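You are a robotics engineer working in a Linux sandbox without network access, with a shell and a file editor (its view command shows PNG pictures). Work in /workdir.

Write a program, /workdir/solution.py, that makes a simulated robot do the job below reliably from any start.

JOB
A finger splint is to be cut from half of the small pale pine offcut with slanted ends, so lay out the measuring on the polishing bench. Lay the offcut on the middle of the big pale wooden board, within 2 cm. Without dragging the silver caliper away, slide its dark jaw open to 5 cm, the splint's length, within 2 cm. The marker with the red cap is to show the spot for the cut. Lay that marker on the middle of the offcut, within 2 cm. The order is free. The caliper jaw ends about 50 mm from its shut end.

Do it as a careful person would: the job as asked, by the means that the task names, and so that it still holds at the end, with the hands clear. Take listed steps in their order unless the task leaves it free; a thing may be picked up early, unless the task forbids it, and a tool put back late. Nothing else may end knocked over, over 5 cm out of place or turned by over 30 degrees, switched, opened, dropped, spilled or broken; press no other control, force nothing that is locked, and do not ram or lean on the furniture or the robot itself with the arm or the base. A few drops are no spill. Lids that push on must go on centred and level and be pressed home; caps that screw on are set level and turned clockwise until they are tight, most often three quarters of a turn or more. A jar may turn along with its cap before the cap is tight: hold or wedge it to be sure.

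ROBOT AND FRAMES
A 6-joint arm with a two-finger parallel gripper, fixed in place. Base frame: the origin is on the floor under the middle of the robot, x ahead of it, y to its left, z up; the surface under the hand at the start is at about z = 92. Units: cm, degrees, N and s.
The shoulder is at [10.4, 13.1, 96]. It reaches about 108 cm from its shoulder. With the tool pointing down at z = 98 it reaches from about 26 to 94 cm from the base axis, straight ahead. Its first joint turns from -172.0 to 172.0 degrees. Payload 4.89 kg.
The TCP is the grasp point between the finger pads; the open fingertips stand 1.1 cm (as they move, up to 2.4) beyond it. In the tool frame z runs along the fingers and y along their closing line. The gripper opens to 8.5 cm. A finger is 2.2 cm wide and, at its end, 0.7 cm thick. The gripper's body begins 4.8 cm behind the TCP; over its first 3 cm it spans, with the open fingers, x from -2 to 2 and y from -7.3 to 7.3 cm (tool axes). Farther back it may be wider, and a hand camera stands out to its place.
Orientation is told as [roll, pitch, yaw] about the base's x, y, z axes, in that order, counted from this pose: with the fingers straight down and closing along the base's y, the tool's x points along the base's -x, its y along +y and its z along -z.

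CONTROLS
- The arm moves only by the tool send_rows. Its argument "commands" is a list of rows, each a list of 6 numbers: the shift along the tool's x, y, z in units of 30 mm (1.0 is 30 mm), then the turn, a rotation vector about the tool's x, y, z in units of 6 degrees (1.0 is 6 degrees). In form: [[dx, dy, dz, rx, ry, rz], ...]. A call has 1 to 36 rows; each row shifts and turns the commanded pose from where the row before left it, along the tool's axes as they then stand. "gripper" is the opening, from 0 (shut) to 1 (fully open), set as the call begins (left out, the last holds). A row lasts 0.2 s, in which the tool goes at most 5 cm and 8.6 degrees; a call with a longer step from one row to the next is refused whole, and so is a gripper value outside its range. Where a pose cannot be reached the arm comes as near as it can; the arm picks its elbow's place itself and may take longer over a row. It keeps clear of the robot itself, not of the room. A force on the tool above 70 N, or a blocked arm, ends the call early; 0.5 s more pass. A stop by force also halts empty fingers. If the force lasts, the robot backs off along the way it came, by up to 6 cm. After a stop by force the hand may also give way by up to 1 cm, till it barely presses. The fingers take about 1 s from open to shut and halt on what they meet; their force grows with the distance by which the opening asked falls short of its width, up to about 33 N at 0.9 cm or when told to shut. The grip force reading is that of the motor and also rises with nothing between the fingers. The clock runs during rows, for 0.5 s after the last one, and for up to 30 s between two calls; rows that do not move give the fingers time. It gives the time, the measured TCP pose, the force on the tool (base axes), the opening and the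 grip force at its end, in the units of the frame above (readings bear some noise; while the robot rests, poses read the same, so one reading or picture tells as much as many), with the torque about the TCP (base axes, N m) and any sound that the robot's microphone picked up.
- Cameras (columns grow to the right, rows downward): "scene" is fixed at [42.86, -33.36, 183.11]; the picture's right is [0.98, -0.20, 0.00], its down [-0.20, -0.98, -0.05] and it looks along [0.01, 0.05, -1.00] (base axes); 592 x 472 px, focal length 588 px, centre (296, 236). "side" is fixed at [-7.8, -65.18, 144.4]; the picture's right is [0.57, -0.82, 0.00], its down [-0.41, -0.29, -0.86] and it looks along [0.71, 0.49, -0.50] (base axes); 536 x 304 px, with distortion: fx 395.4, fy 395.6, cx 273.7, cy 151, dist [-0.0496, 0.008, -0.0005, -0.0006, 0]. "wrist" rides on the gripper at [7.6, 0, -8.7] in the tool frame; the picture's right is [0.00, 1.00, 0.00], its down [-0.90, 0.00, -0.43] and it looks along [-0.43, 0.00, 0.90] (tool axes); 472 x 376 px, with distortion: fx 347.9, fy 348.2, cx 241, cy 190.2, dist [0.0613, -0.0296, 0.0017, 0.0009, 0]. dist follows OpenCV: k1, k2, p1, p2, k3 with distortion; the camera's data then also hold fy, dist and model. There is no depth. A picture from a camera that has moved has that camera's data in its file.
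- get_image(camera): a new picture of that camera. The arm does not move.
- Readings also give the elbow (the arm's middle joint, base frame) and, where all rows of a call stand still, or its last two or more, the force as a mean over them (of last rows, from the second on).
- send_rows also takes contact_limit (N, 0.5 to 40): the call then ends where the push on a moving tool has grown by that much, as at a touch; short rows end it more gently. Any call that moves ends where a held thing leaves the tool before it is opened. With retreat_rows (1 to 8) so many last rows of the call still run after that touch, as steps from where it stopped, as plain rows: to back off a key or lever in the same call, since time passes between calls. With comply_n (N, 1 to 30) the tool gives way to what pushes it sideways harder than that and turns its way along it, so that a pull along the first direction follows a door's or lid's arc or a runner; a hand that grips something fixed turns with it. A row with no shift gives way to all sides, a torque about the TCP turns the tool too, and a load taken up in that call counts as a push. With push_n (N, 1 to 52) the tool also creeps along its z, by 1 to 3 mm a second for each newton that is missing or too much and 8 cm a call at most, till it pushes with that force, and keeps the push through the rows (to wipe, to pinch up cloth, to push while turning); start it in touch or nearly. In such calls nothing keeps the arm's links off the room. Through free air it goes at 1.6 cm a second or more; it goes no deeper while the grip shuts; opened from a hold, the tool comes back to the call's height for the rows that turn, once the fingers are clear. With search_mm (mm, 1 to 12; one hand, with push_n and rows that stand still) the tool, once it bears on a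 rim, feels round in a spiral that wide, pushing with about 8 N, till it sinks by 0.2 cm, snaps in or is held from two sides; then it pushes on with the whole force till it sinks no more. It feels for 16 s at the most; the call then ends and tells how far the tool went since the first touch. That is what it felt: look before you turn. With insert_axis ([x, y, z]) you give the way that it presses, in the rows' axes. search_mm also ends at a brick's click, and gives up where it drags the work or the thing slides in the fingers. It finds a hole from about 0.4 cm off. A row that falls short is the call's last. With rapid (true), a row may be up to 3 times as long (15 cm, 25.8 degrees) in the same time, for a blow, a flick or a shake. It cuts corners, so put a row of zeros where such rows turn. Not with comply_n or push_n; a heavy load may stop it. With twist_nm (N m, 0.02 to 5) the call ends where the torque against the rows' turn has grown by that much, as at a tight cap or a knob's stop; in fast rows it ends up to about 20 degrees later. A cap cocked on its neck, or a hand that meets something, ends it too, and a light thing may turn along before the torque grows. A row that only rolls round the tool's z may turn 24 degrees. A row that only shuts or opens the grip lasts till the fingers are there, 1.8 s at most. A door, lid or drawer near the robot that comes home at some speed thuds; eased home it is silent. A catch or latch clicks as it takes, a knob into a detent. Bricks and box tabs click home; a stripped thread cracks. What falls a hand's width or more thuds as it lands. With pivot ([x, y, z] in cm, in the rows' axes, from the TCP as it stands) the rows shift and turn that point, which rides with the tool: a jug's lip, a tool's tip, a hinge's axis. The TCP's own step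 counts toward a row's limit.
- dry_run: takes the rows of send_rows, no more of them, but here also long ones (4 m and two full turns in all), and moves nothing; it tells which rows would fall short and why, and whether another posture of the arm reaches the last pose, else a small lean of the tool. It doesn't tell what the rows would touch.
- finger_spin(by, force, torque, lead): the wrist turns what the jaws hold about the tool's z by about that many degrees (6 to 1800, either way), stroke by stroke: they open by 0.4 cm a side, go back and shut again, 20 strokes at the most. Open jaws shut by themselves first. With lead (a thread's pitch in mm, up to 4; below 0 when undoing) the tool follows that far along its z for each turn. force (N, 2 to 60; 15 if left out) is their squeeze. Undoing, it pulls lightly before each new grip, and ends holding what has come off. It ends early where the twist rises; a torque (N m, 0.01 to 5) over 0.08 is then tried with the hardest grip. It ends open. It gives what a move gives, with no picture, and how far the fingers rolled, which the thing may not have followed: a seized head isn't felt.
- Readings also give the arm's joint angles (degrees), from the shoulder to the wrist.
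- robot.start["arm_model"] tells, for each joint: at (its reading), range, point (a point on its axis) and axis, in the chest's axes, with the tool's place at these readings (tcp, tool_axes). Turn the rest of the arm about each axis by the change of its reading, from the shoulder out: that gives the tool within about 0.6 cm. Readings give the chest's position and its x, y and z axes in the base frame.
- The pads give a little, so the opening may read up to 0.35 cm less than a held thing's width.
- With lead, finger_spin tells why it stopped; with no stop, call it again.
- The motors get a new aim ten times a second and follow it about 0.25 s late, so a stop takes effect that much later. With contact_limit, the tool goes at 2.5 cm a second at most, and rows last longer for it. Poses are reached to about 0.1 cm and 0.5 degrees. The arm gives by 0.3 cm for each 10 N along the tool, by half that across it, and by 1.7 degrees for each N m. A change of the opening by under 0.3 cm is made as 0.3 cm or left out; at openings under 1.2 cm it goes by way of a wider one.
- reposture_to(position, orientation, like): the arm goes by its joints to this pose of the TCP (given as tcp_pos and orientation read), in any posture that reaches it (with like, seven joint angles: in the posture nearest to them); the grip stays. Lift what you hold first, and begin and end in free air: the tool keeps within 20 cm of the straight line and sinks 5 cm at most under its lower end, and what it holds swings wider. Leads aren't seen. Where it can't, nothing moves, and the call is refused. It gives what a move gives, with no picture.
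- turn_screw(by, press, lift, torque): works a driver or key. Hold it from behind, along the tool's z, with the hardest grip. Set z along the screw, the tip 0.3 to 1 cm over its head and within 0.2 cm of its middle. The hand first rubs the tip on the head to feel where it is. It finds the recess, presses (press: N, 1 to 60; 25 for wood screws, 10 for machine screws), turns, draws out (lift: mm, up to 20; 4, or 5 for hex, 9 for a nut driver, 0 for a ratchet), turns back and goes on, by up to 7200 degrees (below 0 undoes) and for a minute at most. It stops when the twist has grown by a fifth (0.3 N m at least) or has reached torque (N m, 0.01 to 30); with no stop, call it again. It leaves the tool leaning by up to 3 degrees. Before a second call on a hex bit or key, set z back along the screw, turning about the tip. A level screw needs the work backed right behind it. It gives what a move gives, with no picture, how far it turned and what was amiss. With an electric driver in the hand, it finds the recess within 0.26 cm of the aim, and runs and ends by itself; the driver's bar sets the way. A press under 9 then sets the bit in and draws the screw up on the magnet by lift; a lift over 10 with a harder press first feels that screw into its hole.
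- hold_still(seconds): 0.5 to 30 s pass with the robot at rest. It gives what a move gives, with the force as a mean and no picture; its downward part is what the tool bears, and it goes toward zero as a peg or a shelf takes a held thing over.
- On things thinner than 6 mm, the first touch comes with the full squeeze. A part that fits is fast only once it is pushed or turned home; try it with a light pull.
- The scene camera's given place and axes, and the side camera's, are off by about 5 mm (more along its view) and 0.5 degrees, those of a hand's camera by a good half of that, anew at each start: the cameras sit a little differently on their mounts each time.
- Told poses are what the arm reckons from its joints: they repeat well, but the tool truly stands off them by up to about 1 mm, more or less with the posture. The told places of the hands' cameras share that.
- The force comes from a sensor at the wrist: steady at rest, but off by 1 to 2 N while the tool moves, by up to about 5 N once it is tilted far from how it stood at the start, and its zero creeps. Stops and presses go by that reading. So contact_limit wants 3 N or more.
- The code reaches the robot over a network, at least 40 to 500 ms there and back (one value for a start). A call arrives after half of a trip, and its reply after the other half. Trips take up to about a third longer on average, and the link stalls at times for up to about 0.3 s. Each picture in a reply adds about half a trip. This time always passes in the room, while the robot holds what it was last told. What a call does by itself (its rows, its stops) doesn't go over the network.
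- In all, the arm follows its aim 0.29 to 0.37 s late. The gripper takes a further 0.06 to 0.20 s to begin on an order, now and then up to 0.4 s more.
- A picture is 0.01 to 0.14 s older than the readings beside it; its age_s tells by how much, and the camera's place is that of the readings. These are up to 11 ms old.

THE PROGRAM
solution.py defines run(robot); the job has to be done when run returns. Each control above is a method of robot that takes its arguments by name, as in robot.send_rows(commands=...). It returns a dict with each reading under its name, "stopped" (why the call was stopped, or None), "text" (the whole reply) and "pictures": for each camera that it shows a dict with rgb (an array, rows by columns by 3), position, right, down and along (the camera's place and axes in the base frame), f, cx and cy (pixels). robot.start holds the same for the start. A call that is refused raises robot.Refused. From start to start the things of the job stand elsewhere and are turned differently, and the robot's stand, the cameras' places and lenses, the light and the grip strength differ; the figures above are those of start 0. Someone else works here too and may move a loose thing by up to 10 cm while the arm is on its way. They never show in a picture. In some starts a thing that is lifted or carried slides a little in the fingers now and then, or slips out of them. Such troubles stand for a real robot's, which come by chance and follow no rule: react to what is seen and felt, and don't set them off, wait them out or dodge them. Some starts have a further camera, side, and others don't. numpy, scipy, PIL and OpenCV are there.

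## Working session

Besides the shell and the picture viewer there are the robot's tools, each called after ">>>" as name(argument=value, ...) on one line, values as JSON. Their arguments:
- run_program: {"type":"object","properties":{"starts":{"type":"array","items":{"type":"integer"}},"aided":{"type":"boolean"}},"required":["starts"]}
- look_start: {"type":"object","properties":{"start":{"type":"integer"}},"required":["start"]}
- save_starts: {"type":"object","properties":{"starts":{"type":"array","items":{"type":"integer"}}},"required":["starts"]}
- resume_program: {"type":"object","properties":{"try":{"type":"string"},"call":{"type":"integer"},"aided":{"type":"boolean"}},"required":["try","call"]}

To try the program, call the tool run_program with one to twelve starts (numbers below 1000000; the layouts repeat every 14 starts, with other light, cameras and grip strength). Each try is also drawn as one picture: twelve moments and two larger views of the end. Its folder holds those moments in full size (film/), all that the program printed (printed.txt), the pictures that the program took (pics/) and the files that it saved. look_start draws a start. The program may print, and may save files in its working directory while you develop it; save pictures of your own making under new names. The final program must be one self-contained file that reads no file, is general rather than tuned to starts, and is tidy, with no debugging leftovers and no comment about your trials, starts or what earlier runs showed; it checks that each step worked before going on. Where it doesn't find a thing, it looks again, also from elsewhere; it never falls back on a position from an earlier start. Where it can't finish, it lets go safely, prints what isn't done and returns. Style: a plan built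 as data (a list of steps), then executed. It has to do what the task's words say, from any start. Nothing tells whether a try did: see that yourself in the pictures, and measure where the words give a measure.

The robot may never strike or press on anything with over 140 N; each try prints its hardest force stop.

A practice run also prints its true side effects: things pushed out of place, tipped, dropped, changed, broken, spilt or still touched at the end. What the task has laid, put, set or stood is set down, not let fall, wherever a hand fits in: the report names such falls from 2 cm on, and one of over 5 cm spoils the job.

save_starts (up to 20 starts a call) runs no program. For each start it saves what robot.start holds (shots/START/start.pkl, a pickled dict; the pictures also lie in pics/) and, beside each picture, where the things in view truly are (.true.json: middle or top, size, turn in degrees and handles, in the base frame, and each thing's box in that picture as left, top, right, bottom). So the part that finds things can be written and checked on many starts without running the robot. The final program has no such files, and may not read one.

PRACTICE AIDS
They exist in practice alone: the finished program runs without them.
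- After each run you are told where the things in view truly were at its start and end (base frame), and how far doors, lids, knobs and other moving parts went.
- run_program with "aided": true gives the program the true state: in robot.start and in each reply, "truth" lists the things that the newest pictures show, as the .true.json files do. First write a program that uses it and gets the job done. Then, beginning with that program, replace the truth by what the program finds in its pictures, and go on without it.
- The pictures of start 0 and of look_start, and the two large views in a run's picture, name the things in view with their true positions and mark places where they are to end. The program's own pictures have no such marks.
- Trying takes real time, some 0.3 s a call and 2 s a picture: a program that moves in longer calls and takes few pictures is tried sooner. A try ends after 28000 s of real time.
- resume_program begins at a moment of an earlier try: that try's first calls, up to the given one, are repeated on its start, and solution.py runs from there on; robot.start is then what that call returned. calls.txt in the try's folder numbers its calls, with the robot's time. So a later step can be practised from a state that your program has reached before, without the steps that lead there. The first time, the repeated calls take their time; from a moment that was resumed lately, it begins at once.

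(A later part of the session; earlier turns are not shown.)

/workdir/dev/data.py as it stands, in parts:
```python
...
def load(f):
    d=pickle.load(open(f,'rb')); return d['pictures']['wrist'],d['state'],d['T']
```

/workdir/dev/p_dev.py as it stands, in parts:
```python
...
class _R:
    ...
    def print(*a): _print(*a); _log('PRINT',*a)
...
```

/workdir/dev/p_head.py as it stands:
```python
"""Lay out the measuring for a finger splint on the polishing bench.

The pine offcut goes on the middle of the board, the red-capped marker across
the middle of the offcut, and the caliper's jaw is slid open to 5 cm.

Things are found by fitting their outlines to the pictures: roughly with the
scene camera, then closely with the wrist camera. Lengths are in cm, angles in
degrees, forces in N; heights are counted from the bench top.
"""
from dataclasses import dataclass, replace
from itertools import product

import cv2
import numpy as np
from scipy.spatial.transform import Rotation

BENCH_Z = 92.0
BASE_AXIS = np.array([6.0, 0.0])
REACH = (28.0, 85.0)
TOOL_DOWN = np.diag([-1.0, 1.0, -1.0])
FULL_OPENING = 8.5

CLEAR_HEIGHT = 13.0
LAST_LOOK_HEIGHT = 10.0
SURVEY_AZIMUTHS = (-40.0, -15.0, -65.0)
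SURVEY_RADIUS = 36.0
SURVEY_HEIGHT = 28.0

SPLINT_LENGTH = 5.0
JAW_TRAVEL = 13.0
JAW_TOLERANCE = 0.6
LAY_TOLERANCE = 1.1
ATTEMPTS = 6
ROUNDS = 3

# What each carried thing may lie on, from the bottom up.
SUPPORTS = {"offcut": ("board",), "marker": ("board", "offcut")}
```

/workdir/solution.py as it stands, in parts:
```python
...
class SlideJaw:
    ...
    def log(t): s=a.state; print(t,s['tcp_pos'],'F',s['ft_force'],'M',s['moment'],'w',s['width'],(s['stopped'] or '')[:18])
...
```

View /workdir/start0/pics/000_scene.png

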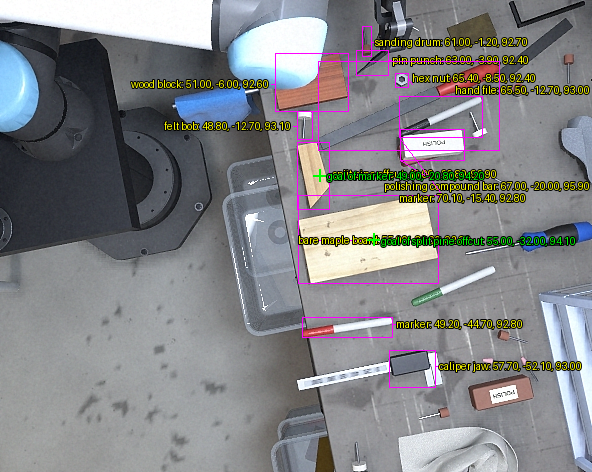

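```bash
cd /workdir && ls runs | tail -30 && cat runs/014_start4/log.txt | head -120; cat dev/t_scene.py; cat dev/data.py; cat summ.py
```

```text
003_start0
004_start11
007_start11
008_start11
009_start11
010_start11
011_start11
012_start11
013_start0
013_start1
013_start2
013_start3
014_start10
014_start12
014_start13
014_start14
014_start15
014_start16
014_start4
014_start5
014_start6
014_start7
014_start8
014_start9
015_start14
  v000 sight board (54.80,-36.90) yaw -180.0 b0.0 s0.83 v1.00 err -0.20 0.10
  v000 sight offcut (48.82,-25.42) yaw -89.0 b0.0 s0.87 v1.00 err -0.18 0.38
  v000 sight marker (50.02,-51.21) yaw 176.4 b0.0 s0.81 v1.00 err -0.28 0.09
  v000 sight caliper (57.25,-57.09) yaw -180.0 b0.0 s0.74 v1.00 err -0.45 0.01
   t5.4 send 13 {'gripper': 1.0} [54.82, -36.86, 108.01] -90.2 F [0.2, 0.4, 0.8] w 8.52 
  v001 sight board (55.03,-37.38) yaw -179.0 b0.0 s0.71 v1.00 err 0.03 -0.38
   t8.5 send 5 {'gripper': 1.0} [48.77, -25.46, 105.97] -88.8 F [0.9, -0.8, 0.5] w 8.52 
  v002 sight offcut (49.01,-25.94) yaw -89.3 b0.0 s0.78 v1.00 err 0.01 -0.14
   t11.3 send 3 {} [49.0, -25.94, 101.95] -89.3 F [0.4, -0.2, 0.6] w 8.52 
  v003 sight offcut (49.00,-25.85) yaw -89.3 b0.0 s0.78 v1.00 err 0.00 -0.05
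   t13.9 send 3 {'gripper': 0.61} [49.03, -25.96, 98.26] -89.3 F [1.1, 0.0, 0.6] w 5.24 
   t15.2 send 1 {'gripper': 0.61} [49.03, -25.96, 98.3] -89.3 F [1.1, 0.1, 0.6] w 5.24 
   t18.4 send 10 {'contact_limit': 4.0} [49.02, -25.93, 94.82] -89.3 F [0.5, -0.1, 1.1] w 5.24 
   t20.3 send 1 {'gripper': 0.0} [49.02, -25.93, 94.84] -89.3 F [1.0, -0.1, 1.0] w 3.52 
   t22.2 send 4 {} [48.99, -25.91, 97.37] -89.3 F [0.6, -0.2, -0.8] w 3.52 
   t25.3 send 10 {} [55.08, -37.36, 97.48] -89.3 F [0.6, 0.5, -0.5] w 3.52 
      TRUE offcut [49.0, -25.8, 92.9] -> [55.2, -37.2, 95.6] -89.0 0 None
  v004 in_hand offcut (55.33,-36.83) yaw -89.3 b2.6 s0.58 v0.76 err 0.13 0.37
   t28.7 send 10 {'contact_limit': 3.0} [55.08, -37.35, 96.64] -89.3 F [1.0, -0.1, 0.4] w 3.52 stopped in row 8: the force on the tool changed by as much as was asked; the commanded pose now lies on the row's line, as far along as the tool got
   t30.0 send 1 {'gripper': 0.0} [55.08, -37.35, 96.64] -89.3 F [0.6, -0.2, 0.2] w 3.52 
   t31.7 send 1 {'gripper': 0.6} [55.08, -37.35, 96.64] -89.3 F [0.7, 0.2, 0.2] w 5.08 
   t33.6 send 4 {} [55.1, -37.35, 106.98] -89.3 F [0.6, -0.6, -0.6] w 5.08 
   t35.1 send 2 {'gripper': 1.0} [55.02, -37.4, 108.03] -88.8 F [0.7, 0.1, -0.4] w 8.48 
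      TRUE offcut [55.2, -37.2, 95.6] -> [55.2, -37.2, 94.7] -89.0 0 None
  v005 sight board (55.00,-37.24) yaw 0.0 b0.0 s0.82 v1.00 err 0.00 -0.24
   t37.7 send 2 {'gripper': 1.0} [55.11, -37.42, 107.81] -89.3 F [0.7, -0.2, -0.5] w 8.48 
  v006 sight offcut (55.22,-37.36) yaw -89.0 b1.8 s0.64 v1.00 err 0.02 -0.16
   t40.3 send 2 {'gripper': 1.0} [55.2, -37.32, 107.73] -89.3 F [1.0, -0.6, 0.3] w 8.48 
  v007 sight offcut (55.24,-37.42) yaw -89.7 b1.8 s0.64 v1.00 err 0.04 -0.22
   t45.0 send 12 {'gripper': 1.0} [50.05, -51.24, 106.0] -3.3 F [1.0, 0.3, -0.2] w 8.48 
  v008 sight marker (50.39,-51.22) yaw 176.5 b0.0 s0.77 v1.00 err 0.09 0.08
   t47.5 send 3 {} [50.37, -51.25, 102.02] -3.9 F [0.4, -0.2, 0.9] w 8.48 
  v009 sight marker (50.40,-51.23) yaw 176.5 b0.0 s0.74 v1.00 err 0.10 0.07
   t50.1 send 3 {'gripper': 0.36} [50.37, -51.16, 98.14] -3.4 F [0.3, -0.4, 0.8] w 3.08 
   t51.5 send 1 {'gripper': 0.36} [50.37, -51.17, 98.15] -3.4 F [0.2, -0.3, 0.9] w 3.08 
   t54.1 send 10 {'contact_limit': 4.0} [50.39, -51.27, 95.77] -3.4 F [0.2, -0.1, 1.6] w 3.08 stopped in row 9: the force on the tool changed by as much as was asked; the commanded pose now lies on the row's line, as far along as the tool got
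PRINT lay the marker on the middle of the offcut: a finger met something beside the marker
   t56.0 send 4 {} [50.39, -51.28, 105.01] -3.4 F [0.9, 0.1, -0.1] w 3.08 
   t59.5 send 12 {'gripper': 1.0} [55.21, -37.4, 107.8] -89.7 F [1.1, -0.8, 0.0] w 8.52 
      TRUE marker [50.3, -51.3, 92.8] -> [56.3, -53.3, 92.8] 179.0 1 None
  v010 sight offcut (55.26,-37.24) yaw -88.6 b1.8 s0.61 v1.00 err 0.06 -0.04
   t62.6 send 4 {'gripper': 1.0} [55.22, -37.41, 114.75] -89.6 F [0.7, 0.2, -1.0] w 8.52 
  v011 sight offcut (55.26,-37.34) yaw -89.8 b1.8 s0.59 v1.00 err 0.06 -0.14
   t66.6 send 9 {'gripper': 1.0} [33.57, -23.16, 120.03] -39.9 F [1.2, -0.5, 0.1] w 8.52 
  v013 sight offcut (54.89,-36.87) yaw -90.6 b1.8 s0.70 v1.00 err -0.31 0.33
  v013 sight offcut (47.00,-32.86) yaw -176.0 b1.8 s0.57 v1.00 err -8.20 4.34
   t72.1 send 10 {'gripper': 1.0} [54.91, -37.01, 107.78] -90.8 F [0.4, 0.4, 0.3] w 8.52 
  v014 sight offcut (55.22,-37.35) yaw -89.5 b1.8 s0.57 v1.00 err 0.02 -0.15
   t75.0 send 4 {'gripper': 1.0} [54.92, -36.8, 114.83] -90.7 F [0.3, 0.0, -0.9] w 8.52 
  v015 sight offcut (55.28,-37.30) yaw -89.8 b1.8 s0.58 v1.00 err 0.08 -0.10
   t79.4 send 11 {'gripper': 1.0} [40.6, -9.33, 119.91] -14.8 F [0.7, -0.1, 0.1] w 8.52 
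  v017 sight offcut (54.89,-36.87) yaw -90.6 b1.8 s0.71 v1.00 err -0.31 0.33
  v017 sight offcut (79.16,-7.37) yaw 8.3 b0.0 s0.63 v0.66 err 23.96 29.83
   t85.0 send 11 {'gripper': 1.0} [54.89, -36.92, 107.81] -90.5 F [0.2, 0.3, 0.4] w 8.52 
  v018 sight offcut (55.24,-37.42) yaw -89.5 b1.8 s0.67 v1.00 err 0.04 -0.22
   t89.6 send 12 {'gripper': 1.0} [50.37, -51.24, 105.95] -3.6 F [0.7, 0.3, 0.1] w 8.52 
  v019 sight marker (56.30,-53.16) yaw 178.2 b0.0 s0.74 v1.00 err 0.00 0.14
   t92.2 send 3 {'gripper': 1.0} [56.37, -53.11, 105.99] -1.9 F [0.6, 0.1, 0.5] w 8.52 
  v020 sight marker (56.40,-53.24) yaw 179.8 b0.0 s0.77 v1.00 err 0.10 0.06
   t94.8 send 3 {} [56.34, -53.24, 102.04] -0.3 F [0.5, -0.1, 1.1] w 8.52 
  v021 sight marker (56.43,-53.29) yaw -180.0 b0.0 s0.78 v1.00 err 0.13 0.01
   t97.4 send 3 {'gripper': 0.36} [56.39, -53.26, 98.1] 0.2 F [0.7, -0.2, 0.9] w 3.04 
   t98.7 send 1 {'gripper': 0.36} [56.38, -53.25, 98.11] 0.2 F [0.2, -0.6, 0.7] w 3.04 
   t101.6 send 10 {'contact_limit': 4.0} [56.38, -53.21, 95.28] -0.1 F [0.0, 0.6, 2.0] w 3.04 stopped in row 10: the force on the tool changed by as much as was asked; the commanded pose now lies on the row's line, as far along as the tool got
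PRINT lay the marker on the middle of the offcut: a finger met something beside the marker
   t103.5 send 4 {} [56.39, -53.22, 105.0] -0.1 F [0.7, -0.2, -0.4] w 3.08 
   t107.3 send 13 {'gripper': 1.0} [55.24, -37.4, 107.72] -89.5 F [0.8, -0.7, 0.2] w 8.48 
  v022 sight offcut (55.24,-37.25) yaw -88.4 b1.8 s0.61 v1.00 err 0.04 -0.05
   t110.2 send 4 {'gripper': 1.0} [55.27, -37.42, 114.82] -89.5 F [0.6, -0.1, 0.2] w 8.48 
  v023 sight offcut (55.32,-37.42) yaw -90.0 b1.8 s0.57 v1.00 err 0.12 -0.22
   t114.3 send 9 {'gripper': 1.0} [33.56, -23.08, 119.84] -40.0 F [1.1, -0.7, 0.0] w 8.48 
  v025 sight offcut (54.89,-36.87) yaw -90.6 b1.8 s0.70 v1.00 err -0.31 0.33
  v025 sight offcut (55.00,-36.77) yaw -90.0 b1.8 s0.58 v1.00 err -0.20 0.43
   t119.8 send 10 {'gripper': 1.0} [54.91, -36.89, 107.86] -90.6 F [0.8, 0.1, 0.3] w 8.48 
  v026 sight offcut (55.27,-37.29) yaw -89.4 b1.8 s0.61 v1.00 err 0.07 -0.09
   t122.7 send 3 {'gripper': 1.0} [54.9, -36.85, 114.85] -90.6 F [0.2, -0.4, -0.3] w 8.48 
  v027 sight offcut (55.30,-37.36) yaw -90.4 b1.8 s0.56 v1.00 err 0.10 -0.16
   t127.1 send 11 {'gripper': 1.0} [40.73, -9.31, 119.96] -15.0 F [0.7, -0.5, 0.5] w 8.48 
  v029 sight offcut (54.89,-36.87) yaw -90.6 b1.8 s0.70 v1.00 err -0.31 0.33
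  v029 sight offcut (79.18,-7.40) yaw 7.1 b0.0 s0.63 v0.70 err 23.98 29.80
   t132.7 send 11 {'gripper': 1.0} [54.94, -36.97, 107.83] -90.6 F [0.3, 0.0, 0.4] w 8.48 
  v030 sight offcut (55.27,-37.33) yaw -89.8 b1.8 s0.66 v1.00 err 0.07 -0.13
   t137.6 send 13 {'gripper': 1.0} [56.43, -53.25, 106.08] -0.1 F [-0.4, 0.5, 0.1] w 8.48 
  v031 sight marker (56.48,-53.25) yaw -179.5 b0.0 s0.76 v1.00 err 0.18 0.05
   t140.2 send 3 {} [56.44, -53.24, 102.02] 0.4 F [0.6, -0.1, 1.2] w 8.48 
  v032 sight marker (56.44,-53.28) yaw -180.0 b0.0 s0.77 v1.00 err 0.14 0.02
   t142.7 send 3 {'gripper': 0.36} [56.46, -53.24, 98.03] 0.4 F [1.2, 0.0, 0.9] w 3.04 
   t144.0 send 1 {'gripper': 0.36} [56.46, -53.23, 98.05] 0.4 F [1.2, 0.1, 0.7] w 3.04 
   t146.9 send 10 {'contact_limit': 4.0} [56.45, -53.18, 95.26] 0.4 F [0.3, 0.1, 1.4] w 3.04 stopped in row 10: the force on the tool changed by as much as was asked; the commanded pose now lies on the row's line, as far along as the tool got
PRINT lay the marker on the middle of the offcut: a finger met something beside the marker
   t148.8 send 4 {} [56.48, -53.19, 104.99] 0.4 F [0.4, -0.6, -0.5] w 3.04 
   t152.5 send 13 {'gripper': 1.0} [55.3, -37.38, 107.77] -90.0 F [0.7, -0.8, 0.1] w 8.52 
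  v033 sight offcut (55.30,-37.34) yaw -89.6 b1.8 s0.66 v1.00 err 0.10 -0.14
   t157.3 send 13 {'gripper': 1.0} [56.51, -53.27, 105.99] 0.5 F [0.6, 0.2, 0.2] w 8.52 
  v034 sight marker (56.48,-53.18) yaw 178.2 b0.0 s0.74 v1.00 err 0.18 0.12
   t159.9 send 3 {} [56.51, -53.17, 102.0] -1.5 F [0.3, -0.2, 0.8] w 8.52 
  v035 sight marker (56.39,-53.21) yaw 178.2 b0.0 s0.77 v1.00 err 0.09 0.09
   t162.4 send 3 {'gripper': 0.36} [56.38, -53.18, 98.06] -1.9 F [0.5, -0.6, 1.0] w 3.08 
   t163.7 send 1 {'gripper': 0.36} [56.38, -53.18, 98.07] -1.9 F [0.6, -0.6, 1.0] w 3.08 
   t166.6 send 10 {'contact_limit': 4.0} [56.54, -53.16, 95.25] -1.9 F [0.7, -0.2, 1.6] w 3.08 stopped in row 10: the force on the tool changed by as much as was asked; the commanded pose now lies on the row's line, as far along as the tool got
PRINT lay the marker on the middle of the offcut: a finger met something beside the marker
   t168.5 send 4 {} [56.53, -53.15, 105.02] -1.9 F [0.6, -0.2, 0.1] w 3.08 
   t172.0 send 12 {'gripper': 1.0} [55.23, -37.36, 107.83] -89.7 F [0.9, -0.7, 0.2] w 8.52 
  v036 sight offcut (55.28,-37.34) yaw -89.8 b1.8 s0.67 v1.00 err 0.08 -0.14
   t176.7 send 12 {'gripper': 1.0} [56.62, -53.19, 105.98] -1.8 F [0.7, -0.1, 0.0] w 8.52 
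  v037 sight marker (56.42,-53.24) yaw -179.9 b0.0 s0.78 v1.00 err 0.12 0.06
   t179.2 send 3 {} [56.41, -53.29, 102.0] 0.2 F [0.4, -0.2, 0.2] w 8.52 
  v038 sight marker (56.41,-53.20) yaw 178.1 b0.0 s0.76 v1.00 err 0.11 0.10
   t182.4 send 3 {'gripper': 0.36} [56.41, -53.22, 98.12] 0.1 F [0.4, -0.2, 1.0] w 3.04 
   t183.8 send 1 {'gripper': 0.36} [56.41, -53.22, 98.12] 0.1 F [0.5, -0.2, 1.0] w 3.04 
   t186.6 send 10 {'contact_limit': 4.0} [56.42, -53.19, 95.29] 0.1 F [0.6, 0.4, 1.2] w 3.04 stopped in row 10: the force on the tool changed by as much as was asked; the commanded pose now lies on the row's line, as far along as the tool got
PRINT lay the marker on the middle of the offcut: a finger met something beside the marker
   t188.5 send 4 {} [56.41, -53.2, 104.98] 0.1 F [0.5, -0.5, 0.2] w 3.04 
   t192.2 send 13 {'gripper': 1.0} [55.27, -37.33, 107.73] -89.7 F [0.6, -0.3, 0.6] w 8.52 
  v039 sight offcut (55.22,-37.43) yaw -90.1 b1.8 s0.65 v1.00 err 0.02 -0.23
   t197.1 send 13 {'gripper': 1.0} [56.37, -53.25, 106.11] -0.1 F [0.3, 0.0, 0.3] w 8.52 
  v040 sight marker (56.41,-53.20) yaw 179.7 b0.0 s0.77 v1.00 err 0.11 0.10
   t199.7 send 3 {} [56.41, -53.25, 101.99] -0.1 F [0.6, -0.4, 0.6] w 8.52 
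  v041 sight marker (56.41,-53.16) yaw 178.5 b0.0 s0.75 v1.00 err 0.11 0.14
   t203.0 send 3 {'gripper': 0.36} [56.41, -53.15, 98.16] -0.6 F [0.6, -0.3, 0.5] w 3.04 
import sys,time
from geo import *
exec(open('p_head.py').read()+open('p_vision.py').read())
def reach(x,y):
    r=np.hypot(x-6,y); return (r>28)&(r<85)&(x>25)
flat=lambda P: np.zeros(len(P))
def one(s):
    T=truth(s); p=shot(s)['pictures']['scene']; t0=time.time()
    c=onz(p,[[p['cx'],p['cy']]],92)[0,:2]
    v=TopView(p,c,48,.16); out=f'{s:6d} '
    B=np.array(T['board']['centre'][:2])
    tr={'board':(B,0),'offcut':(B+[-6,11.2],-90),'marker':(np.array(T['marker']['centre'][:2]) if 'marker' in T else B,177),'caliper':(B+[2.5,-20],180)}
    for n in SHAPES:
        f=v.find(SHAPES[n],flat,reach); e=f.xy-tr[n][0]
        g=v.find(SHAPES[n],flat,lambda x,y: reach(x,y)&(np.hypot(x-tr[n][0][0],y-tr[n][0][1])>(9 if n=='board' else 5)))
        out+=f'| {n[0]} {e[0]:5.1f} {e[1]:5.1f} {wrap(f.yaw-tr[n][1],180 if n=="board" else 360):5.1f} s{f.score:.2f} x{g.score if g else 0:.2f} '
        if n=='caliper':
            o=v.jaw_opening(f); out+=f'{o.opening if o else np.nan:.2f}'
    return out+f' {time.time()-t0:.1f}s'
if __name__=='__main__':
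    from multiprocessing import Pool
    cv2.setNumThreads(1)
    for o in Pool(2).imap(one,[int(a) for a in sys.argv[1:]] or ALL): print(o,flush=True)
import re,glob,pickle,numpy as np
from lib import rot_of
def entries(pattern):
    out=[]
    for d in sorted(glob.glob('/workdir/runs/'+pattern)):
        try: L=open(d+'/log.txt').read()
        except FileNotFoundError: L=open(d+'/printed.txt').read()
        seen=set()
        for m in re.finditer(r'v(\d\d\d) (sight|in_hand) (\w+) (?:\(([-\d.]+),([-\d.]+)\) yaw ([-\d.]+) b([\d.]+) s([\d.]+))?',L):
            f=f'{d}/v{m[1]}_wrist.pkl'
            if glob.glob(f) and (f,m[3]) not in seen:
                seen.add((f,m[3])); out.append((f,m[2],m[3],float(m[8] or 0)))
    return out
def load(f):
    d=pickle.load(open(f,'rb')); return d['pictures']['wrist'],d['state'],d['T']
import pickle,json,glob,sys,os
import numpy as np
for s in map(int,sys.argv[1:]):
    d=pickle.load(open(f'shots/{s}/start.pkl','rb'))
    print('==',s,d['tcp_pos'],d['orientation'],list(d['pictures']),d['chest position'],d['joint angles'])
    p=d['pictures']['scene'];print('  scene',p['position'],p['right'],p['along'],p['f'],p['rgb'].shape, p.get('dist'))
    p=d['pictures']['wrist'];print('  wrist',p['position']-d['tcp_pos'],p['along'],p['f'],p['rgb'].shape)
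    th={}
    for f in glob.glob(f'shots/{s}/pics/*.true.json'):
        for t in json.load(open(f))['things']: th[(t['name'],tuple(t['centre']))]=t
    for k,t in sorted(th.items()):
        if any(w in k[0] for w in ['offcut','board','caliper','marker']):
            print('   ',{a:b for a,b in t.items() if a not in('box',)})
    print('   others:',sorted(set(k[0] for k in th)))
```

```bash
cd /workdir/dev && python3 - <<'E'
import pickle,glob
for s in sorted(int(p.split('/')[-1]) for p in glob.glob('../shots/*')):
    d=pickle.load(open(f'../shots/{s}/start.pkl','rb'))
    if d['elbow'][2]<125 or s%14==11: print(s,s%14,d['tcp_pos'],d['elbow'],d['joint angles'],d['chest position'])
E
sed -i 's/for n in SHAPES:/for n in KINDS:/; s/SHAPES\[n\]/KINDS[n].shapes/g' t_scene.py; OMP_NUM_THREADS=1 python3 t_scene.py > /tmp/scene.txt 2>&1; python3 - <<'E'
import re,numpy as np
L=open('/tmp/scene.txt').read().strip().split('\n')
print(len(L)); print(L[0])
for k,n in enumerate('bomc'):
    rows=[]
    for l in L:
        p=l.split('|')[k+1].split()
        rows.append((int(l.split('|')[0]),float(p[1]),float(p[2]),float(p[3]),float(p[4][1:]),float(p[5][1:])))
    r=np.array(rows); bad=(np.hypot(r[:,1],r[:,2])>2)|(abs(r[:,3])>8)
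    print(n,'bad',r[bad].tolist(),'min true',np.sort(r[~bad,4])[:5],'max false',np.sort(r[:,5])[-4:])
E
```

```text
11 11 [20.02, -52.34, 109.52] [26.09, -37.2, 100.11] [119.3, -84.4, 0.0, 53.4, -31.0, 90.0, 119.3] [0.02, -0.01, 95.99]
25 11 [8.34, -42.45, 112.27] [8.99, 8.31, 137.6] [-105.2, -11.9, 0.0, 103.5, 91.5, 90.0, -105.3] [0.01, 0.0, 96.01]
39 11 [51.73, -21.63, 113.99] [6.19, 0.78, 138.5] [-40.7, -0.5, 0.0, 90.9, 90.3, 90.0, -40.6] [0.02, 0.0, 95.97]
53 11 [40.29, -38.81, 118.04] [7.09, -0.58, 138.5] [-63.6, 1.4, 0.0, 83.1, 84.4, 90.0, -63.1] [-0.0, 0.02, 96.01]
67 11 [44.9, -63.31, 109.5] [15.3, -22.09, 131.1] [-68.8, 34.3, 0.0, 51.9, 86.2, 90.0, -68.8] [0.02, 0.01, 95.99]
74
0 | b  -0.6   0.1   0.0 s0.91 x0.46 | o  -0.6   0.0  -0.6 s0.87 x0.56 | m  -0.7   0.3   0.3 s0.90 x0.65 | c  -0.8   0.4   0.9 s0.85 x0.56 -0.02 4.0s
b bad [[67.0, -2.1, -0.4, 0.4, 0.9, 0.44]] min true [0.69 0.81 0.83 0.83 0.85] max false [0.53 0.55 0.56 0.61]
o bad [[12.0, 27.6, 17.8, -79.8, 0.52, 0.52], [48.0, -1.4, 1.5, -169.7, 0.67, 0.54], [67.0, -2.1, -0.4, 0.1, 0.93, 0.58]] min true [0.6  0.73 0.81 0.83 0.83] max false [0.66 0.66 0.66 0.67]
m bad [[65.0, 20.0, 32.9, -145.2, 0.53, 0.53], [67.0, -2.1, -0.7, 0.4, 0.91, 0.59]] min true [0.79 0.84 0.86 0.86 0.86] max false [0.73 0.73 0.74 0.78]
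c bad [[67.0, -2.0, -0.6, 1.1, 0.79, 0.58]] min true [0.66 0.69 0.69 0.69 0.7 ] max false [0.61 0.62 0.62 0.64]
```

```bash
cd /workdir/runs; for d in 004_start11 007_start11 008_start11 009_start11 010_start11 011_start11 012_start11; do echo == $d; head -c 900 $d/printed.txt; done; echo; cat 015_start14/printed.txt | head -30
```

```text
== 004_start11
[119.3, -84.4, 0.0, 53.4, -31.0, 90.0, 119.3]
would fall short: row 5 (row 5: joint 1 at its end (1 is at the shoulder); short by 0.8 cm and 0.0 degrees; another posture of the arm reaches the last pose) {'stopped': None, 'would fall short': 'row 5 (row 5: joint 1 at its end (1 is at the shoulder); short by 0.8 cm and 0.0 degrees; another posture of the arm reaches the last pose)', 'pictures': {}}
refused [20, -52, 115] it found no way there; nothing moved
refused [35, -35, 120] it found no way there; nothing moved
refused [40, -20, 120] it found no way there; nothing moved
refused [45, -10, 120] it found no way there; nothing moved
refused [45, 0, 125] it found no way there; nothing moved
refused [40, 10, 125] it found no way there; nothing moved
refused [30, -30, 135] it found no way there; nothing moved
refused [35, 0, 140] it found no way there; nothing moved
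refused [30, 20, 135] it== 007_start11
ok t 1.5 [10.73, -35.88, 131.66] [-0.1, 0.0, 0.0] F [0.1, -0.3, 0.4] M [0.04, 0.01, 0.0] w 8.52 0.1 stop None []
[119.3, -60.0, 0.0, 50.0, -10.0, 90.0, 119.3] [119.3, -60.0, 0.0, 50.0, -10.0, 90.0, 119.3]
refused [119.3, -45.0, 0.0, 45.0, 0.0, 90.0, 119.3] [  4.13655043 -24.05633212 141.03833365] it found no way there; nothing moved
refused [119.3, -5.0, 0.0, 45.0, 40.0, 90.0, 119.3] [-21.06941125  20.90927211 144.15588228] it found no way there; nothing moved
refused [78.225, -5.0, 0.0, 45.0, 40.0, 90.0, 78.225] [ -0.65387961  33.55804212 144.15588215] it found no way there; nothing moved
refused [37.14999999999999, -5.0, 0.0, 45.0, 40.0, 90.0, 37.14999999999999] [ 23.04720061  29.6793682  144.15588205] it found no way there; nothing moved
refused [-3.9250000000000114, -5.0, 0.0, 45.0, 40.0, 90.0, -3.9250000000000114] [ 38.36579494  11.18272033 144.15588201] it found no way there; nothi== 008_start11
grip t 1.9 [20.04, -52.33, 109.54] [-0.1, 0.0, 0.0] F [0.1, -0.1, -0.3] M [0.01, 0.01, 0.0] w 0.0 24.5 stop None []
ok t 5.0 [13.22, -40.26, 127.62] [0.0, 0.2, 119.4] F [0.2, 0.1, 0.0] M [-0.02, 0.02, -0.01] w 0.0 25.6 stop None []
[119.3, -65.0, 0.0, 50.0, -15.0, 90.0, 0.0] [119.3, -65.0, 0.0, 50.2, -15.1, 90.0, -0.1]
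ok t 6.2 [17.26, -32.45, 134.82] [0.1, 0.0, 132.0] F [-0.2, -0.4, 0.1] M [0.05, -0.04, 0.0] w 0.0 25.2 stop None []
[132.0, -55.0, 0.0, 45.0, -10.0, 90.0, 0.0] [132.1, -55.0, 0.0, 45.0, -10.0, 89.9, 0.1]
refused [132.0, -40.0, 0.0, 45.0, 5.0, 90.0, 0.0] [  5. -19. 143.] it found no way there; nothing moved
refused [132.0, -40.0, 0.0, 45.0, 5.0, 90.0, -45.0] [  5. -19. 143.] it found no way there; nothing moved
refused [132.0, -40.0, 0.0, 45.0, 5.0, 90.0, -90.0] [  5. -19. 143.] it found no way there; nothing moved
refused [132.0, -40.0, 0.0, 45.0, 5.0, 70.0, 0.0] [ -1. -25== 009_start11
grip t 1.9 [20.04, -52.33, 109.54] [-0.1, 0.0, 0.0] F [0.1, -0.1, -0.3] M [0.01, 0.01, 0.0] w 0.0 24.5 stop None []
OK (119, -38, 50, 90, 0) [119.0, -64.0, 0.0, 50.0, -14.0, 90.0, 0.0] [119.0, -64.3, 0.0, 50.1, -14.5, 90.0, 0.2] [12.73, -39.72, 128.25]
OK (132, -30, 50, 90, 0) [132.0, -57.0, 0.0, 50.0, -7.0, 90.0, 0.0] [132.0, -56.6, 0.0, 50.2, -6.7, 89.9, 0.3] [16.11, -31.27, 134.12]
OK (132, -22, 60, 90, 0) [132.0, -56.0, 0.0, 60.0, 4.0, 90.0, 0.0] [131.9, -55.4, 0.0, 60.0, 4.2, 90.0, 0.2] [10.72, -25.28, 134.94]
no (132, 20, 60, 90, 0) [-17.   6. 142.]
no (132, 20, 60, 110, 0) [-11.  11. 143.]
OK (132, -18, 60, 90, 0) [132.0, -52.0, 0.0, 60.0, 8.0, 90.0, 0.0] [132.1, -51.8, 0.0, 60.0, 7.8, 90.0, 0.4] [8.14, -22.33, 136.8]
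OK (132, -14, 60, 90, 0) [132.0, -48.0, 0.0, 60.0, 12.0, 90.0, 0.0] [131.9, -48.4, 0.0, 59.9, 11.2, 90.0, 0.2] [5.43, -19.44, 138.38]
no (132, -10, 60, 90, 0) [  3. == 010_start11
grip t 1.9 [20.04, -52.33, 109.54] [-0.1, 0.0, 0.0] F [0.1, -0.1, -0.3] M [0.01, 0.01, 0.0] w 0.0 24.5 stop None []
OK (119, -38, 50, 90, 0) [119.0, -64.0, 0.0, 50.0, -14.0, 90.0, 0.0] [119.0, -64.3, 0.0, 50.1, -14.5, 90.0, 0.2] [12.73, -39.72, 128.25]
OK (132, -30, 70, 90, 0) [132.0, -70.0, 0.0, 70.0, -0.0, 90.0, 0.0] [132.1, -70.0, 0.0, 70.2, -0.2, 89.9, 0.3] [16.16, -31.29, 125.48]
OK (165, -22, 70, 90, 0) [165.0, -62.0, 0.0, 70.0, 8.0, 90.0, 0.0] [165.4, -61.8, 0.0, 70.1, 8.1, 89.7, 0.5] [23.78, -18.6, 130.63]
OK (165, -14, 70, 90, 0) [165.0, -54.0, 0.0, 70.0, 16.0, 90.0, 0.0] [165.2, -54.2, 0.0, 70.0, 15.5, 89.8, 0.4] [16.02, -16.6, 134.28]
OK (165, -10, 70, 90, 0) [165.0, -51.0, 0.0, 70.0, 19.0, 90.0, 0.0] [165.4, -50.5, 0.0, 70.0, 19.2, 89.8, 0.6] [12.18, -15.57, 135.73]
OK (165, -6, 70, 90, 0) [165.0, -47.0, 0.0, 70.0, 23.0, 90.0, 0.0] [166.0, -47.0, 0.0, 70.0, 22.8, 89.8, 1.2] [== 011_start11
grip t 1.8 [20.04, -52.33, 109.54] [-0.1, 0.0, 0.0] F [0.0, 0.2, -0.1] M [-0.02, 0.0, 0.0] w 0.0 24.5 stop None []
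OK (119, -65, 50, 0, 90) [119.0, -65.1, 0.0, 50.2, -15.0, 90.0, 0.2] [13.01, -40.29, 127.61]
OK (145, -60, 45, 0, 90) [145.0, -60.0, 0.0, 44.8, -14.9, 89.8, -0.1] [28.62, -32.24, 130.92]
OK (145, -50, 30, 30, 90) [145.0, -49.9, 0.0, 29.9, 9.9, 90.0, 0.0] [18.93, -25.45, 144.21]
OK (145, -45, 25, 60, 90) [145.0, -44.6, 0.0, 24.4, 39.5, 90.0, 0.0] [12.61, -21.01, 159.44]
OK (145, -45, 25, 90, 90) [144.9, -44.7, 0.0, 24.3, 69.4, 89.9, 0.2] [14.06, -22.08, 172.86]
OK (145, -35, 20, 90, 90) [145.0, -34.5, 0.0, 18.9, 74.1, 90.0, 0.2] [6.84, -16.9, 178.67]
OK (145, -30, 15, 90, 90) [145.0, -29.6, 0.0, 14.1, 74.4, 90.0, 0.2] [4.28, -15.15, 180.65]
OK (145, -24, 15, 90, 90) [144.9, -23.6, 0.0, 14.2, 80.3, 90.0, 0.2] [-2.31, -10.56, 183.5]
OK (145, -18, 15, 90, 90) [144.9, -17.5, 0.0,== 012_start11
grip t 1.8 [20.04, -52.33, 109.54] [-0.1, 0.0, 0.0] F [0.0, 0.2, -0.1] M [-0.02, 0.0, 0.0] w 0.0 24.5 stop None []
OK (119, -65, 50, 0, 90) [119.0, -65.1, 0.0, 50.2, -15.0, 90.0, 0.2] [13.01, -40.29, 127.61]
OK (145, -60, 45, 0, 90) [145.0, -60.0, 0.0, 44.8, -14.9, 89.8, -0.1] [28.62, -32.24, 130.92]
OK (145, -50, 30, 30, 90) [145.0, -49.9, 0.0, 29.9, 9.9, 90.0, 0.0] [18.93, -25.45, 144.21]
OK (145, -45, 25, 60, 90) [145.0, -44.6, 0.0, 24.4, 39.5, 90.0, 0.0] [12.61, -21.01, 159.44]
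OK (145, -45, 25, 90, 90) [144.9, -44.7, 0.0, 24.3, 69.4, 89.9, 0.2] [14.06, -22.08, 172.86]
OK (145, -35, 20, 90, 90) [145.0, -34.5, 0.0, 18.9, 74.1, 90.0, 0.2] [6.84, -16.9, 178.67]
OK (145, -24, 15, 90, 90) [145.0, -23.7, 0.0, 14.3, 80.4, 90.0, 0.2] [-2.27, -10.56, 183.51]
OK (145, -14, 15, 90, 90) [144.9, -13.7, 0.0, 14.1, 90.2, 89.9, 0.2] [-13.61, -2.65, 186.38]
OK (145, -14, 35, 90, 90) [144.5, -14.0, 0.
start [57.3, -48.81, 98.06] F [-0.4, 0.2, 0.4] M [-0.05, -0.05, 0.03] w 3.12 
above [56.99, -48.87, 97.0] F [-0.3, 0.0, 0.5] M [0.0, -0.04, 0.01] w 2.59 
 down [56.99, -48.84, 95.94] F [-0.6, 0.3, 0.7] M [-0.09, -0.14, 0.01] w 2.59 stopped in row 7: 
 push [56.99, -48.84, 95.9] F [-1.4, 1.0, 3.6] M [-0.08, -0.14, 0.02] w 2.59 
above [57.0, -48.68, 96.97] F [-0.6, 0.6, -0.5] M [-0.09, -0.1, -0.02] w 2.59 
 down [57.01, -48.65, 95.37] F [-0.7, 0.3, 0.5] M [-0.03, -0.08, 0.01] w 2.59 stopped in row 8: 
 push [57.01, -48.65, 95.36] F [-0.9, 1.1, 4.1] M [-0.1, -0.08, -0.01] w 2.59 
above [57.02, -48.55, 97.0] F [-0.5, 0.4, -0.5] M [-0.06, -0.09, 0.01] w 2.59 
 down [57.02, -48.57, 95.37] F [-0.1, 0.1, 0.8] M [-0.05, -0.05, 0.01] w 2.59 stopped in row 9: 
 push [57.02, -48.56, 95.35] F [-0.6, 1.0, 3.8] M [-0.08, -0.05, -0.01] w 2.59 
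above [57.01, -48.44, 96.96] F [-0.5, -0.2, -0.3] M [0.0, -0.09, 0.01] w 2.59 
 down [56.96, -48.36, 95.36] F [-0.6, 0.5, 0.5] M [-0.09, -0.13, 0.02] w 2.59 stopped in row 8: 
 push [56.95, -48.36, 95.35] F [-1.2, 1.5, 4.2] M [-0.18, -0.11, 0.02] w 2.59 
above [57.05, -48.28, 96.96] F [-0.8, -0.2, -0.6] M [0.0, -0.12, 0.0] w 2.59 
 down [56.93, -48.27, 95.35] F [-0.6, 0.6, 0.3] M [-0.11, -0.12, 0.03] w 2.59 stopped in row 8: 
 push [56.99, -48.24, 95.3] F [-1.4, 1.9, 3.8] M [-0.19, -0.15, -0.01] w 2.59 
above [57.0, -48.17, 97.0] F [-0.3, 0.3, -0.9] M [-0.08, -0.04, -0.02] w 2.59 
 down [57.03, -48.06, 95.2] F [-0.9, -0.2, 1.0] M [-0.05, -0.11, 0.0] w 2.64 stopped in row 9: 
 push [57.02, -48.11, 95.13] F [-0.8, -1.8, 3.7] M [-0.12, -0.13, 0.01] w 2.64 
time_s: 108.0
tcp_pos: [57.03, -48.1, 96.75]
orientation: [0.3, -0.4, 0.1]
ft_force: [-0.6, 0.3, -0.6]
moment: [-0.07, -0.1, -0.01]
width: 2.59
grasp_force: 0.1
joint angles: [-54.5, 30.3, 0.0, 77.2, 107.4, 89.5, -54.6]
elbow: [19.0, -16.98, 132.7]
joints allow a turn about the tool's z of: [230.0, -120.0]
chest position: [-0.01, 0.01, 95.99]
```

```bash
cd /workdir/runs; grep -E "sight|in_hand|PRINT|TRUE" 014_start14/log.txt | cut -c1-130 | tail -45; cd ../dev; python3 - <<'E'
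import re,glob,numpy as np
# camera bias in the tool frame, by run
for d in sorted(glob.glob('../runs/01[34]_*')):
    try: L=open(d+'/log.txt').read()
    except: L=open(d+'/printed.txt').read()
    yaw=0; out={}
    for l in L.split('\n'):
        m=re.search(r'\] ([-\d.]+) F',l)
        if m: yaw=float(m[1])
        m=re.search(r'v(\d+) sight (\w+) .* s([\d.]+) v([\d.]+) err ([-\d.]+) ([-\d.]+)',l)
        if m and int(m[1])>0 and m[2]!='caliper':
            e=np.array([float(m[5]),float(m[6])]); c,s=np.cos(np.radians(yaw)),np.sin(np.radians(yaw))
            if np.linalg.norm(e)<1.3: out.setdefault(m[2],[]).append((e[0]*c+e[1]*s,-e[0]*s+e[1]*c))
    print(d[8:],*[f'{k[0]} {np.round(np.mean(v,0),2)}±{np.round(np.std(v,0),2)}' for k,v in out.items()])
E
```

```text
  v013 sight marker (57.25,-48.77) yaw -180.0 b0.0 s0.77 v1.00 err 0.55 0.03
PRINT lay the marker on the middle of the offcut: a finger met something beside the marker
  v014 sight offcut (55.67,-32.69) yaw -90.4 b1.8 s0.74 v1.00 err 0.37 -0.69
  v015 sight marker (57.25,-48.76) yaw -180.0 b0.0 s0.77 v1.00 err 0.55 0.04
  v016 sight marker (57.26,-48.82) yaw -180.0 b0.0 s0.77 v1.00 err 0.56 -0.02
PRINT lay the marker on the middle of the offcut: a finger met something beside the marker
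  v017 sight offcut (55.65,-32.73) yaw -90.7 b1.8 s0.71 v1.00 err 0.35 -0.73
  v018 sight marker (57.43,-48.84) yaw -180.0 b0.0 s0.78 v1.00 err 0.73 -0.04
  v019 sight marker (57.45,-48.84) yaw -179.8 b0.0 s0.75 v1.00 err 0.75 -0.04
PRINT lay the marker on the middle of the offcut: a finger met something beside the marker
  v020 sight offcut (55.66,-32.73) yaw -90.4 b1.8 s0.73 v1.00 err 0.36 -0.73
  v021 sight marker (57.27,-48.83) yaw -179.6 b0.0 s0.76 v1.00 err 0.57 -0.03
  v022 sight marker (57.25,-48.82) yaw -179.9 b0.0 s0.75 v1.00 err 0.55 -0.02
PRINT lay the marker on the middle of the offcut: a finger met something beside the marker
  v023 sight offcut (55.67,-32.78) yaw -91.2 b1.8 s0.72 v1.00 err 0.37 -0.78
  v024 sight marker (57.43,-48.83) yaw -180.0 b0.0 s0.76 v1.00 err 0.73 -0.03
  v025 sight marker (57.26,-48.84) yaw -179.6 b0.0 s0.76 v1.00 err 0.56 -0.04
PRINT lay the marker on the middle of the offcut: a finger met something beside the marker
  v026 sight offcut (55.63,-32.71) yaw -90.7 b1.8 s0.73 v1.00 err 0.33 -0.71
  v027 sight marker (57.40,-48.78) yaw -180.0 b0.0 s0.77 v1.00 err 0.70 0.02
  v028 sight caliper (58.20,-51.95) yaw -179.4 b0.0 s0.72 v0.99 err 0.50 0.15
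  v029 sight caliper (58.08,-51.92) yaw -179.0 b0.0 s0.69 v0.96 err 0.38 0.18
      TRUE caliper [57.7, -52.1, 93.0] -> [52.4, -52.1, 93.0] None None 5.2
  v030 sight caliper (52.82,-51.89) yaw -178.9 b0.0 s0.71 v0.96 err 0.42 0.21
  v031 sight board (54.94,-31.65) yaw 0.1 b0.0 s0.87 v1.00 err -0.06 0.35
  v032 sight offcut (55.68,-32.73) yaw -90.9 b1.8 s0.73 v1.00 err 0.38 -0.73
  v033 sight offcut (55.67,-32.71) yaw -90.6 b1.8 s0.76 v1.00 err 0.37 -0.71
      TRUE offcut [55.3, -32.0, 94.7] -> [55.0, -30.9, 95.6] -91.0 1 None
  v034 in_hand offcut (55.31,-31.83) yaw -92.0 b2.6 s0.60 v0.78 err 0.31 -0.93
      TRUE offcut [55.0, -30.9, 95.6] -> [55.0, -31.0, 94.7] -91.0 0 None
  v035 sight board (55.34,-32.68) yaw -180.0 b0.0 s0.83 v1.00 err 0.34 -0.68
  v036 sight offcut (55.32,-31.73) yaw -91.6 b1.8 s0.69 v1.00 err 0.32 -0.73
  v037 sight offcut (55.32,-31.77) yaw -92.0 b1.8 s0.69 v1.00 err 0.32 -0.77
  v038 sight marker (57.27,-48.80) yaw -179.2 b0.0 s0.75 v1.00 err 0.57 0.00
  v039 sight marker (57.29,-48.82) yaw 179.9 b0.0 s0.76 v1.00 err 0.59 -0.02
  v040 in_hand marker (55.37,-31.68) yaw 177.6 b4.5 s0.72 v0.81 err -1.33 17.12
  v041 sight offcut (55.31,-31.72) yaw -91.1 b1.8 s0.64 v1.00 err 0.31 -0.72
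  v042 sight marker (55.31,-31.67) yaw 177.2 b3.7 s0.69 v1.00 err -1.39 17.13
  v043 sight caliper (52.96,-51.92) yaw -179.1 b0.0 s0.70 v0.98 err 0.56 0.18
  v044 sight board (54.95,-31.67) yaw 179.9 b0.0 s0.82 v1.00 err -0.05 0.33
  v045 sight offcut (55.32,-31.73) yaw -91.6 b1.8 s0.65 v1.00 err 0.32 -0.73
  v046 sight offcut (55.32,-31.73) yaw -91.2 b1.8 s0.65 v1.00 err 0.32 -0.73
  v047 sight marker (55.29,-31.68) yaw 177.4 b3.7 s0.68 v1.00 err -1.41 17.12
  v048 sight caliper (52.92,-51.90) yaw -179.0 b0.0 s0.75 v0.98 err 0.52 0.20
PRINT The measuring is laid out.
013_start0 b [0.   0.15]±[0.03 0.09] o [0.18 0.04]±[0.06 0.05] m [-0.06  0.07]±[0.02 0.05]
013_start1 b [ 0.11 -0.29]±[0.02 0.02] o [ 0.27 -0.2 ]±[0.03 0.04] m [ 0.13 -0.17]±[0.06 0.05]
013_start2 b [-0.13 -0.33]±[0.04 0.06] o [-0.05 -0.37]±[0.05 0.04] m [-0.29 -0.25]±[0.04 0.04]
013_start3 b [0.05 0.04]±[0.05 0.02] o [0.16 0.01]±[0.05 0.04] m [0.15 0.05]±[0.07 0.01]
014_start10 b [-0.35  0.11]±[0.05 0.01] o [-0.27  0.11]±[0.05 0.02] m [-0.32  0.32]±[0.04 0.05]
014_start12 b [-0.06  0.23]±[0.05 0.1 ] o [-0.04  0.37]±[0.08 0.03] m [0.06 0.32]±[0.07 0.05]
014_start13 b [0.32 0.09]±[0.13 0.04] o [0.46 0.03]±[0.02 0.02] m [ 0.26 -0.01]±[0.02 0.02]
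014_start14 b [0.55 0.21]±[0.17 0.13] o [0.73 0.35]±[0.02 0.02] m [ 0.62 -0.01]±[0.08 0.02]
014_start15 b [ 0.43 -0.17]±[0.03 0.02] o [ 0.48 -0.23]±[0.03 0.02] m [ 0.12 -0.15]±[0.02 0.04]
014_start16 b [0.11 0.25]±[0.07 0.16] o [0.21 0.33]±[0.03 0.01] m [0.3  0.15]±[0.07 0.02]
014_start4 b [0.28 0.03]±[0.06 0.03] o [0.   0.08]±[0.24 0.06] m [0.13 0.09]±[0.11 0.05]
014_start5 b [-0.12  0.09]±[0.05 0.02] o [-0.02  0.07]±[0.05 0.05] m [-0.12  0.25]±[0.12 0.  ]
014_start6 b [-0.21 -0.22]±[0.02 0.08] o [-0.16 -0.15]±[0.07 0.03] m [-0.13 -0.21]±[0.09 0.05]
014_start7 b [-0.18  0.47]±[0.05 0.1 ] o [-0.09  0.32]±[0.04 0.04] m [-0.19  0.51]±[0.1  0.03]
014_start8 b [ 0.16 -0.1 ]±[0.01 0.02] o [ 0.17 -0.18]±[0.12 0.05] m [ 0.35 -0.13]±[0.05 0.04]
014_start9 b [-0.01  0.05]±[0.12 0.05] o [0.05 0.03]±[0.04 0.03] m [0.01 0.13]±[0.1  0.05]
```

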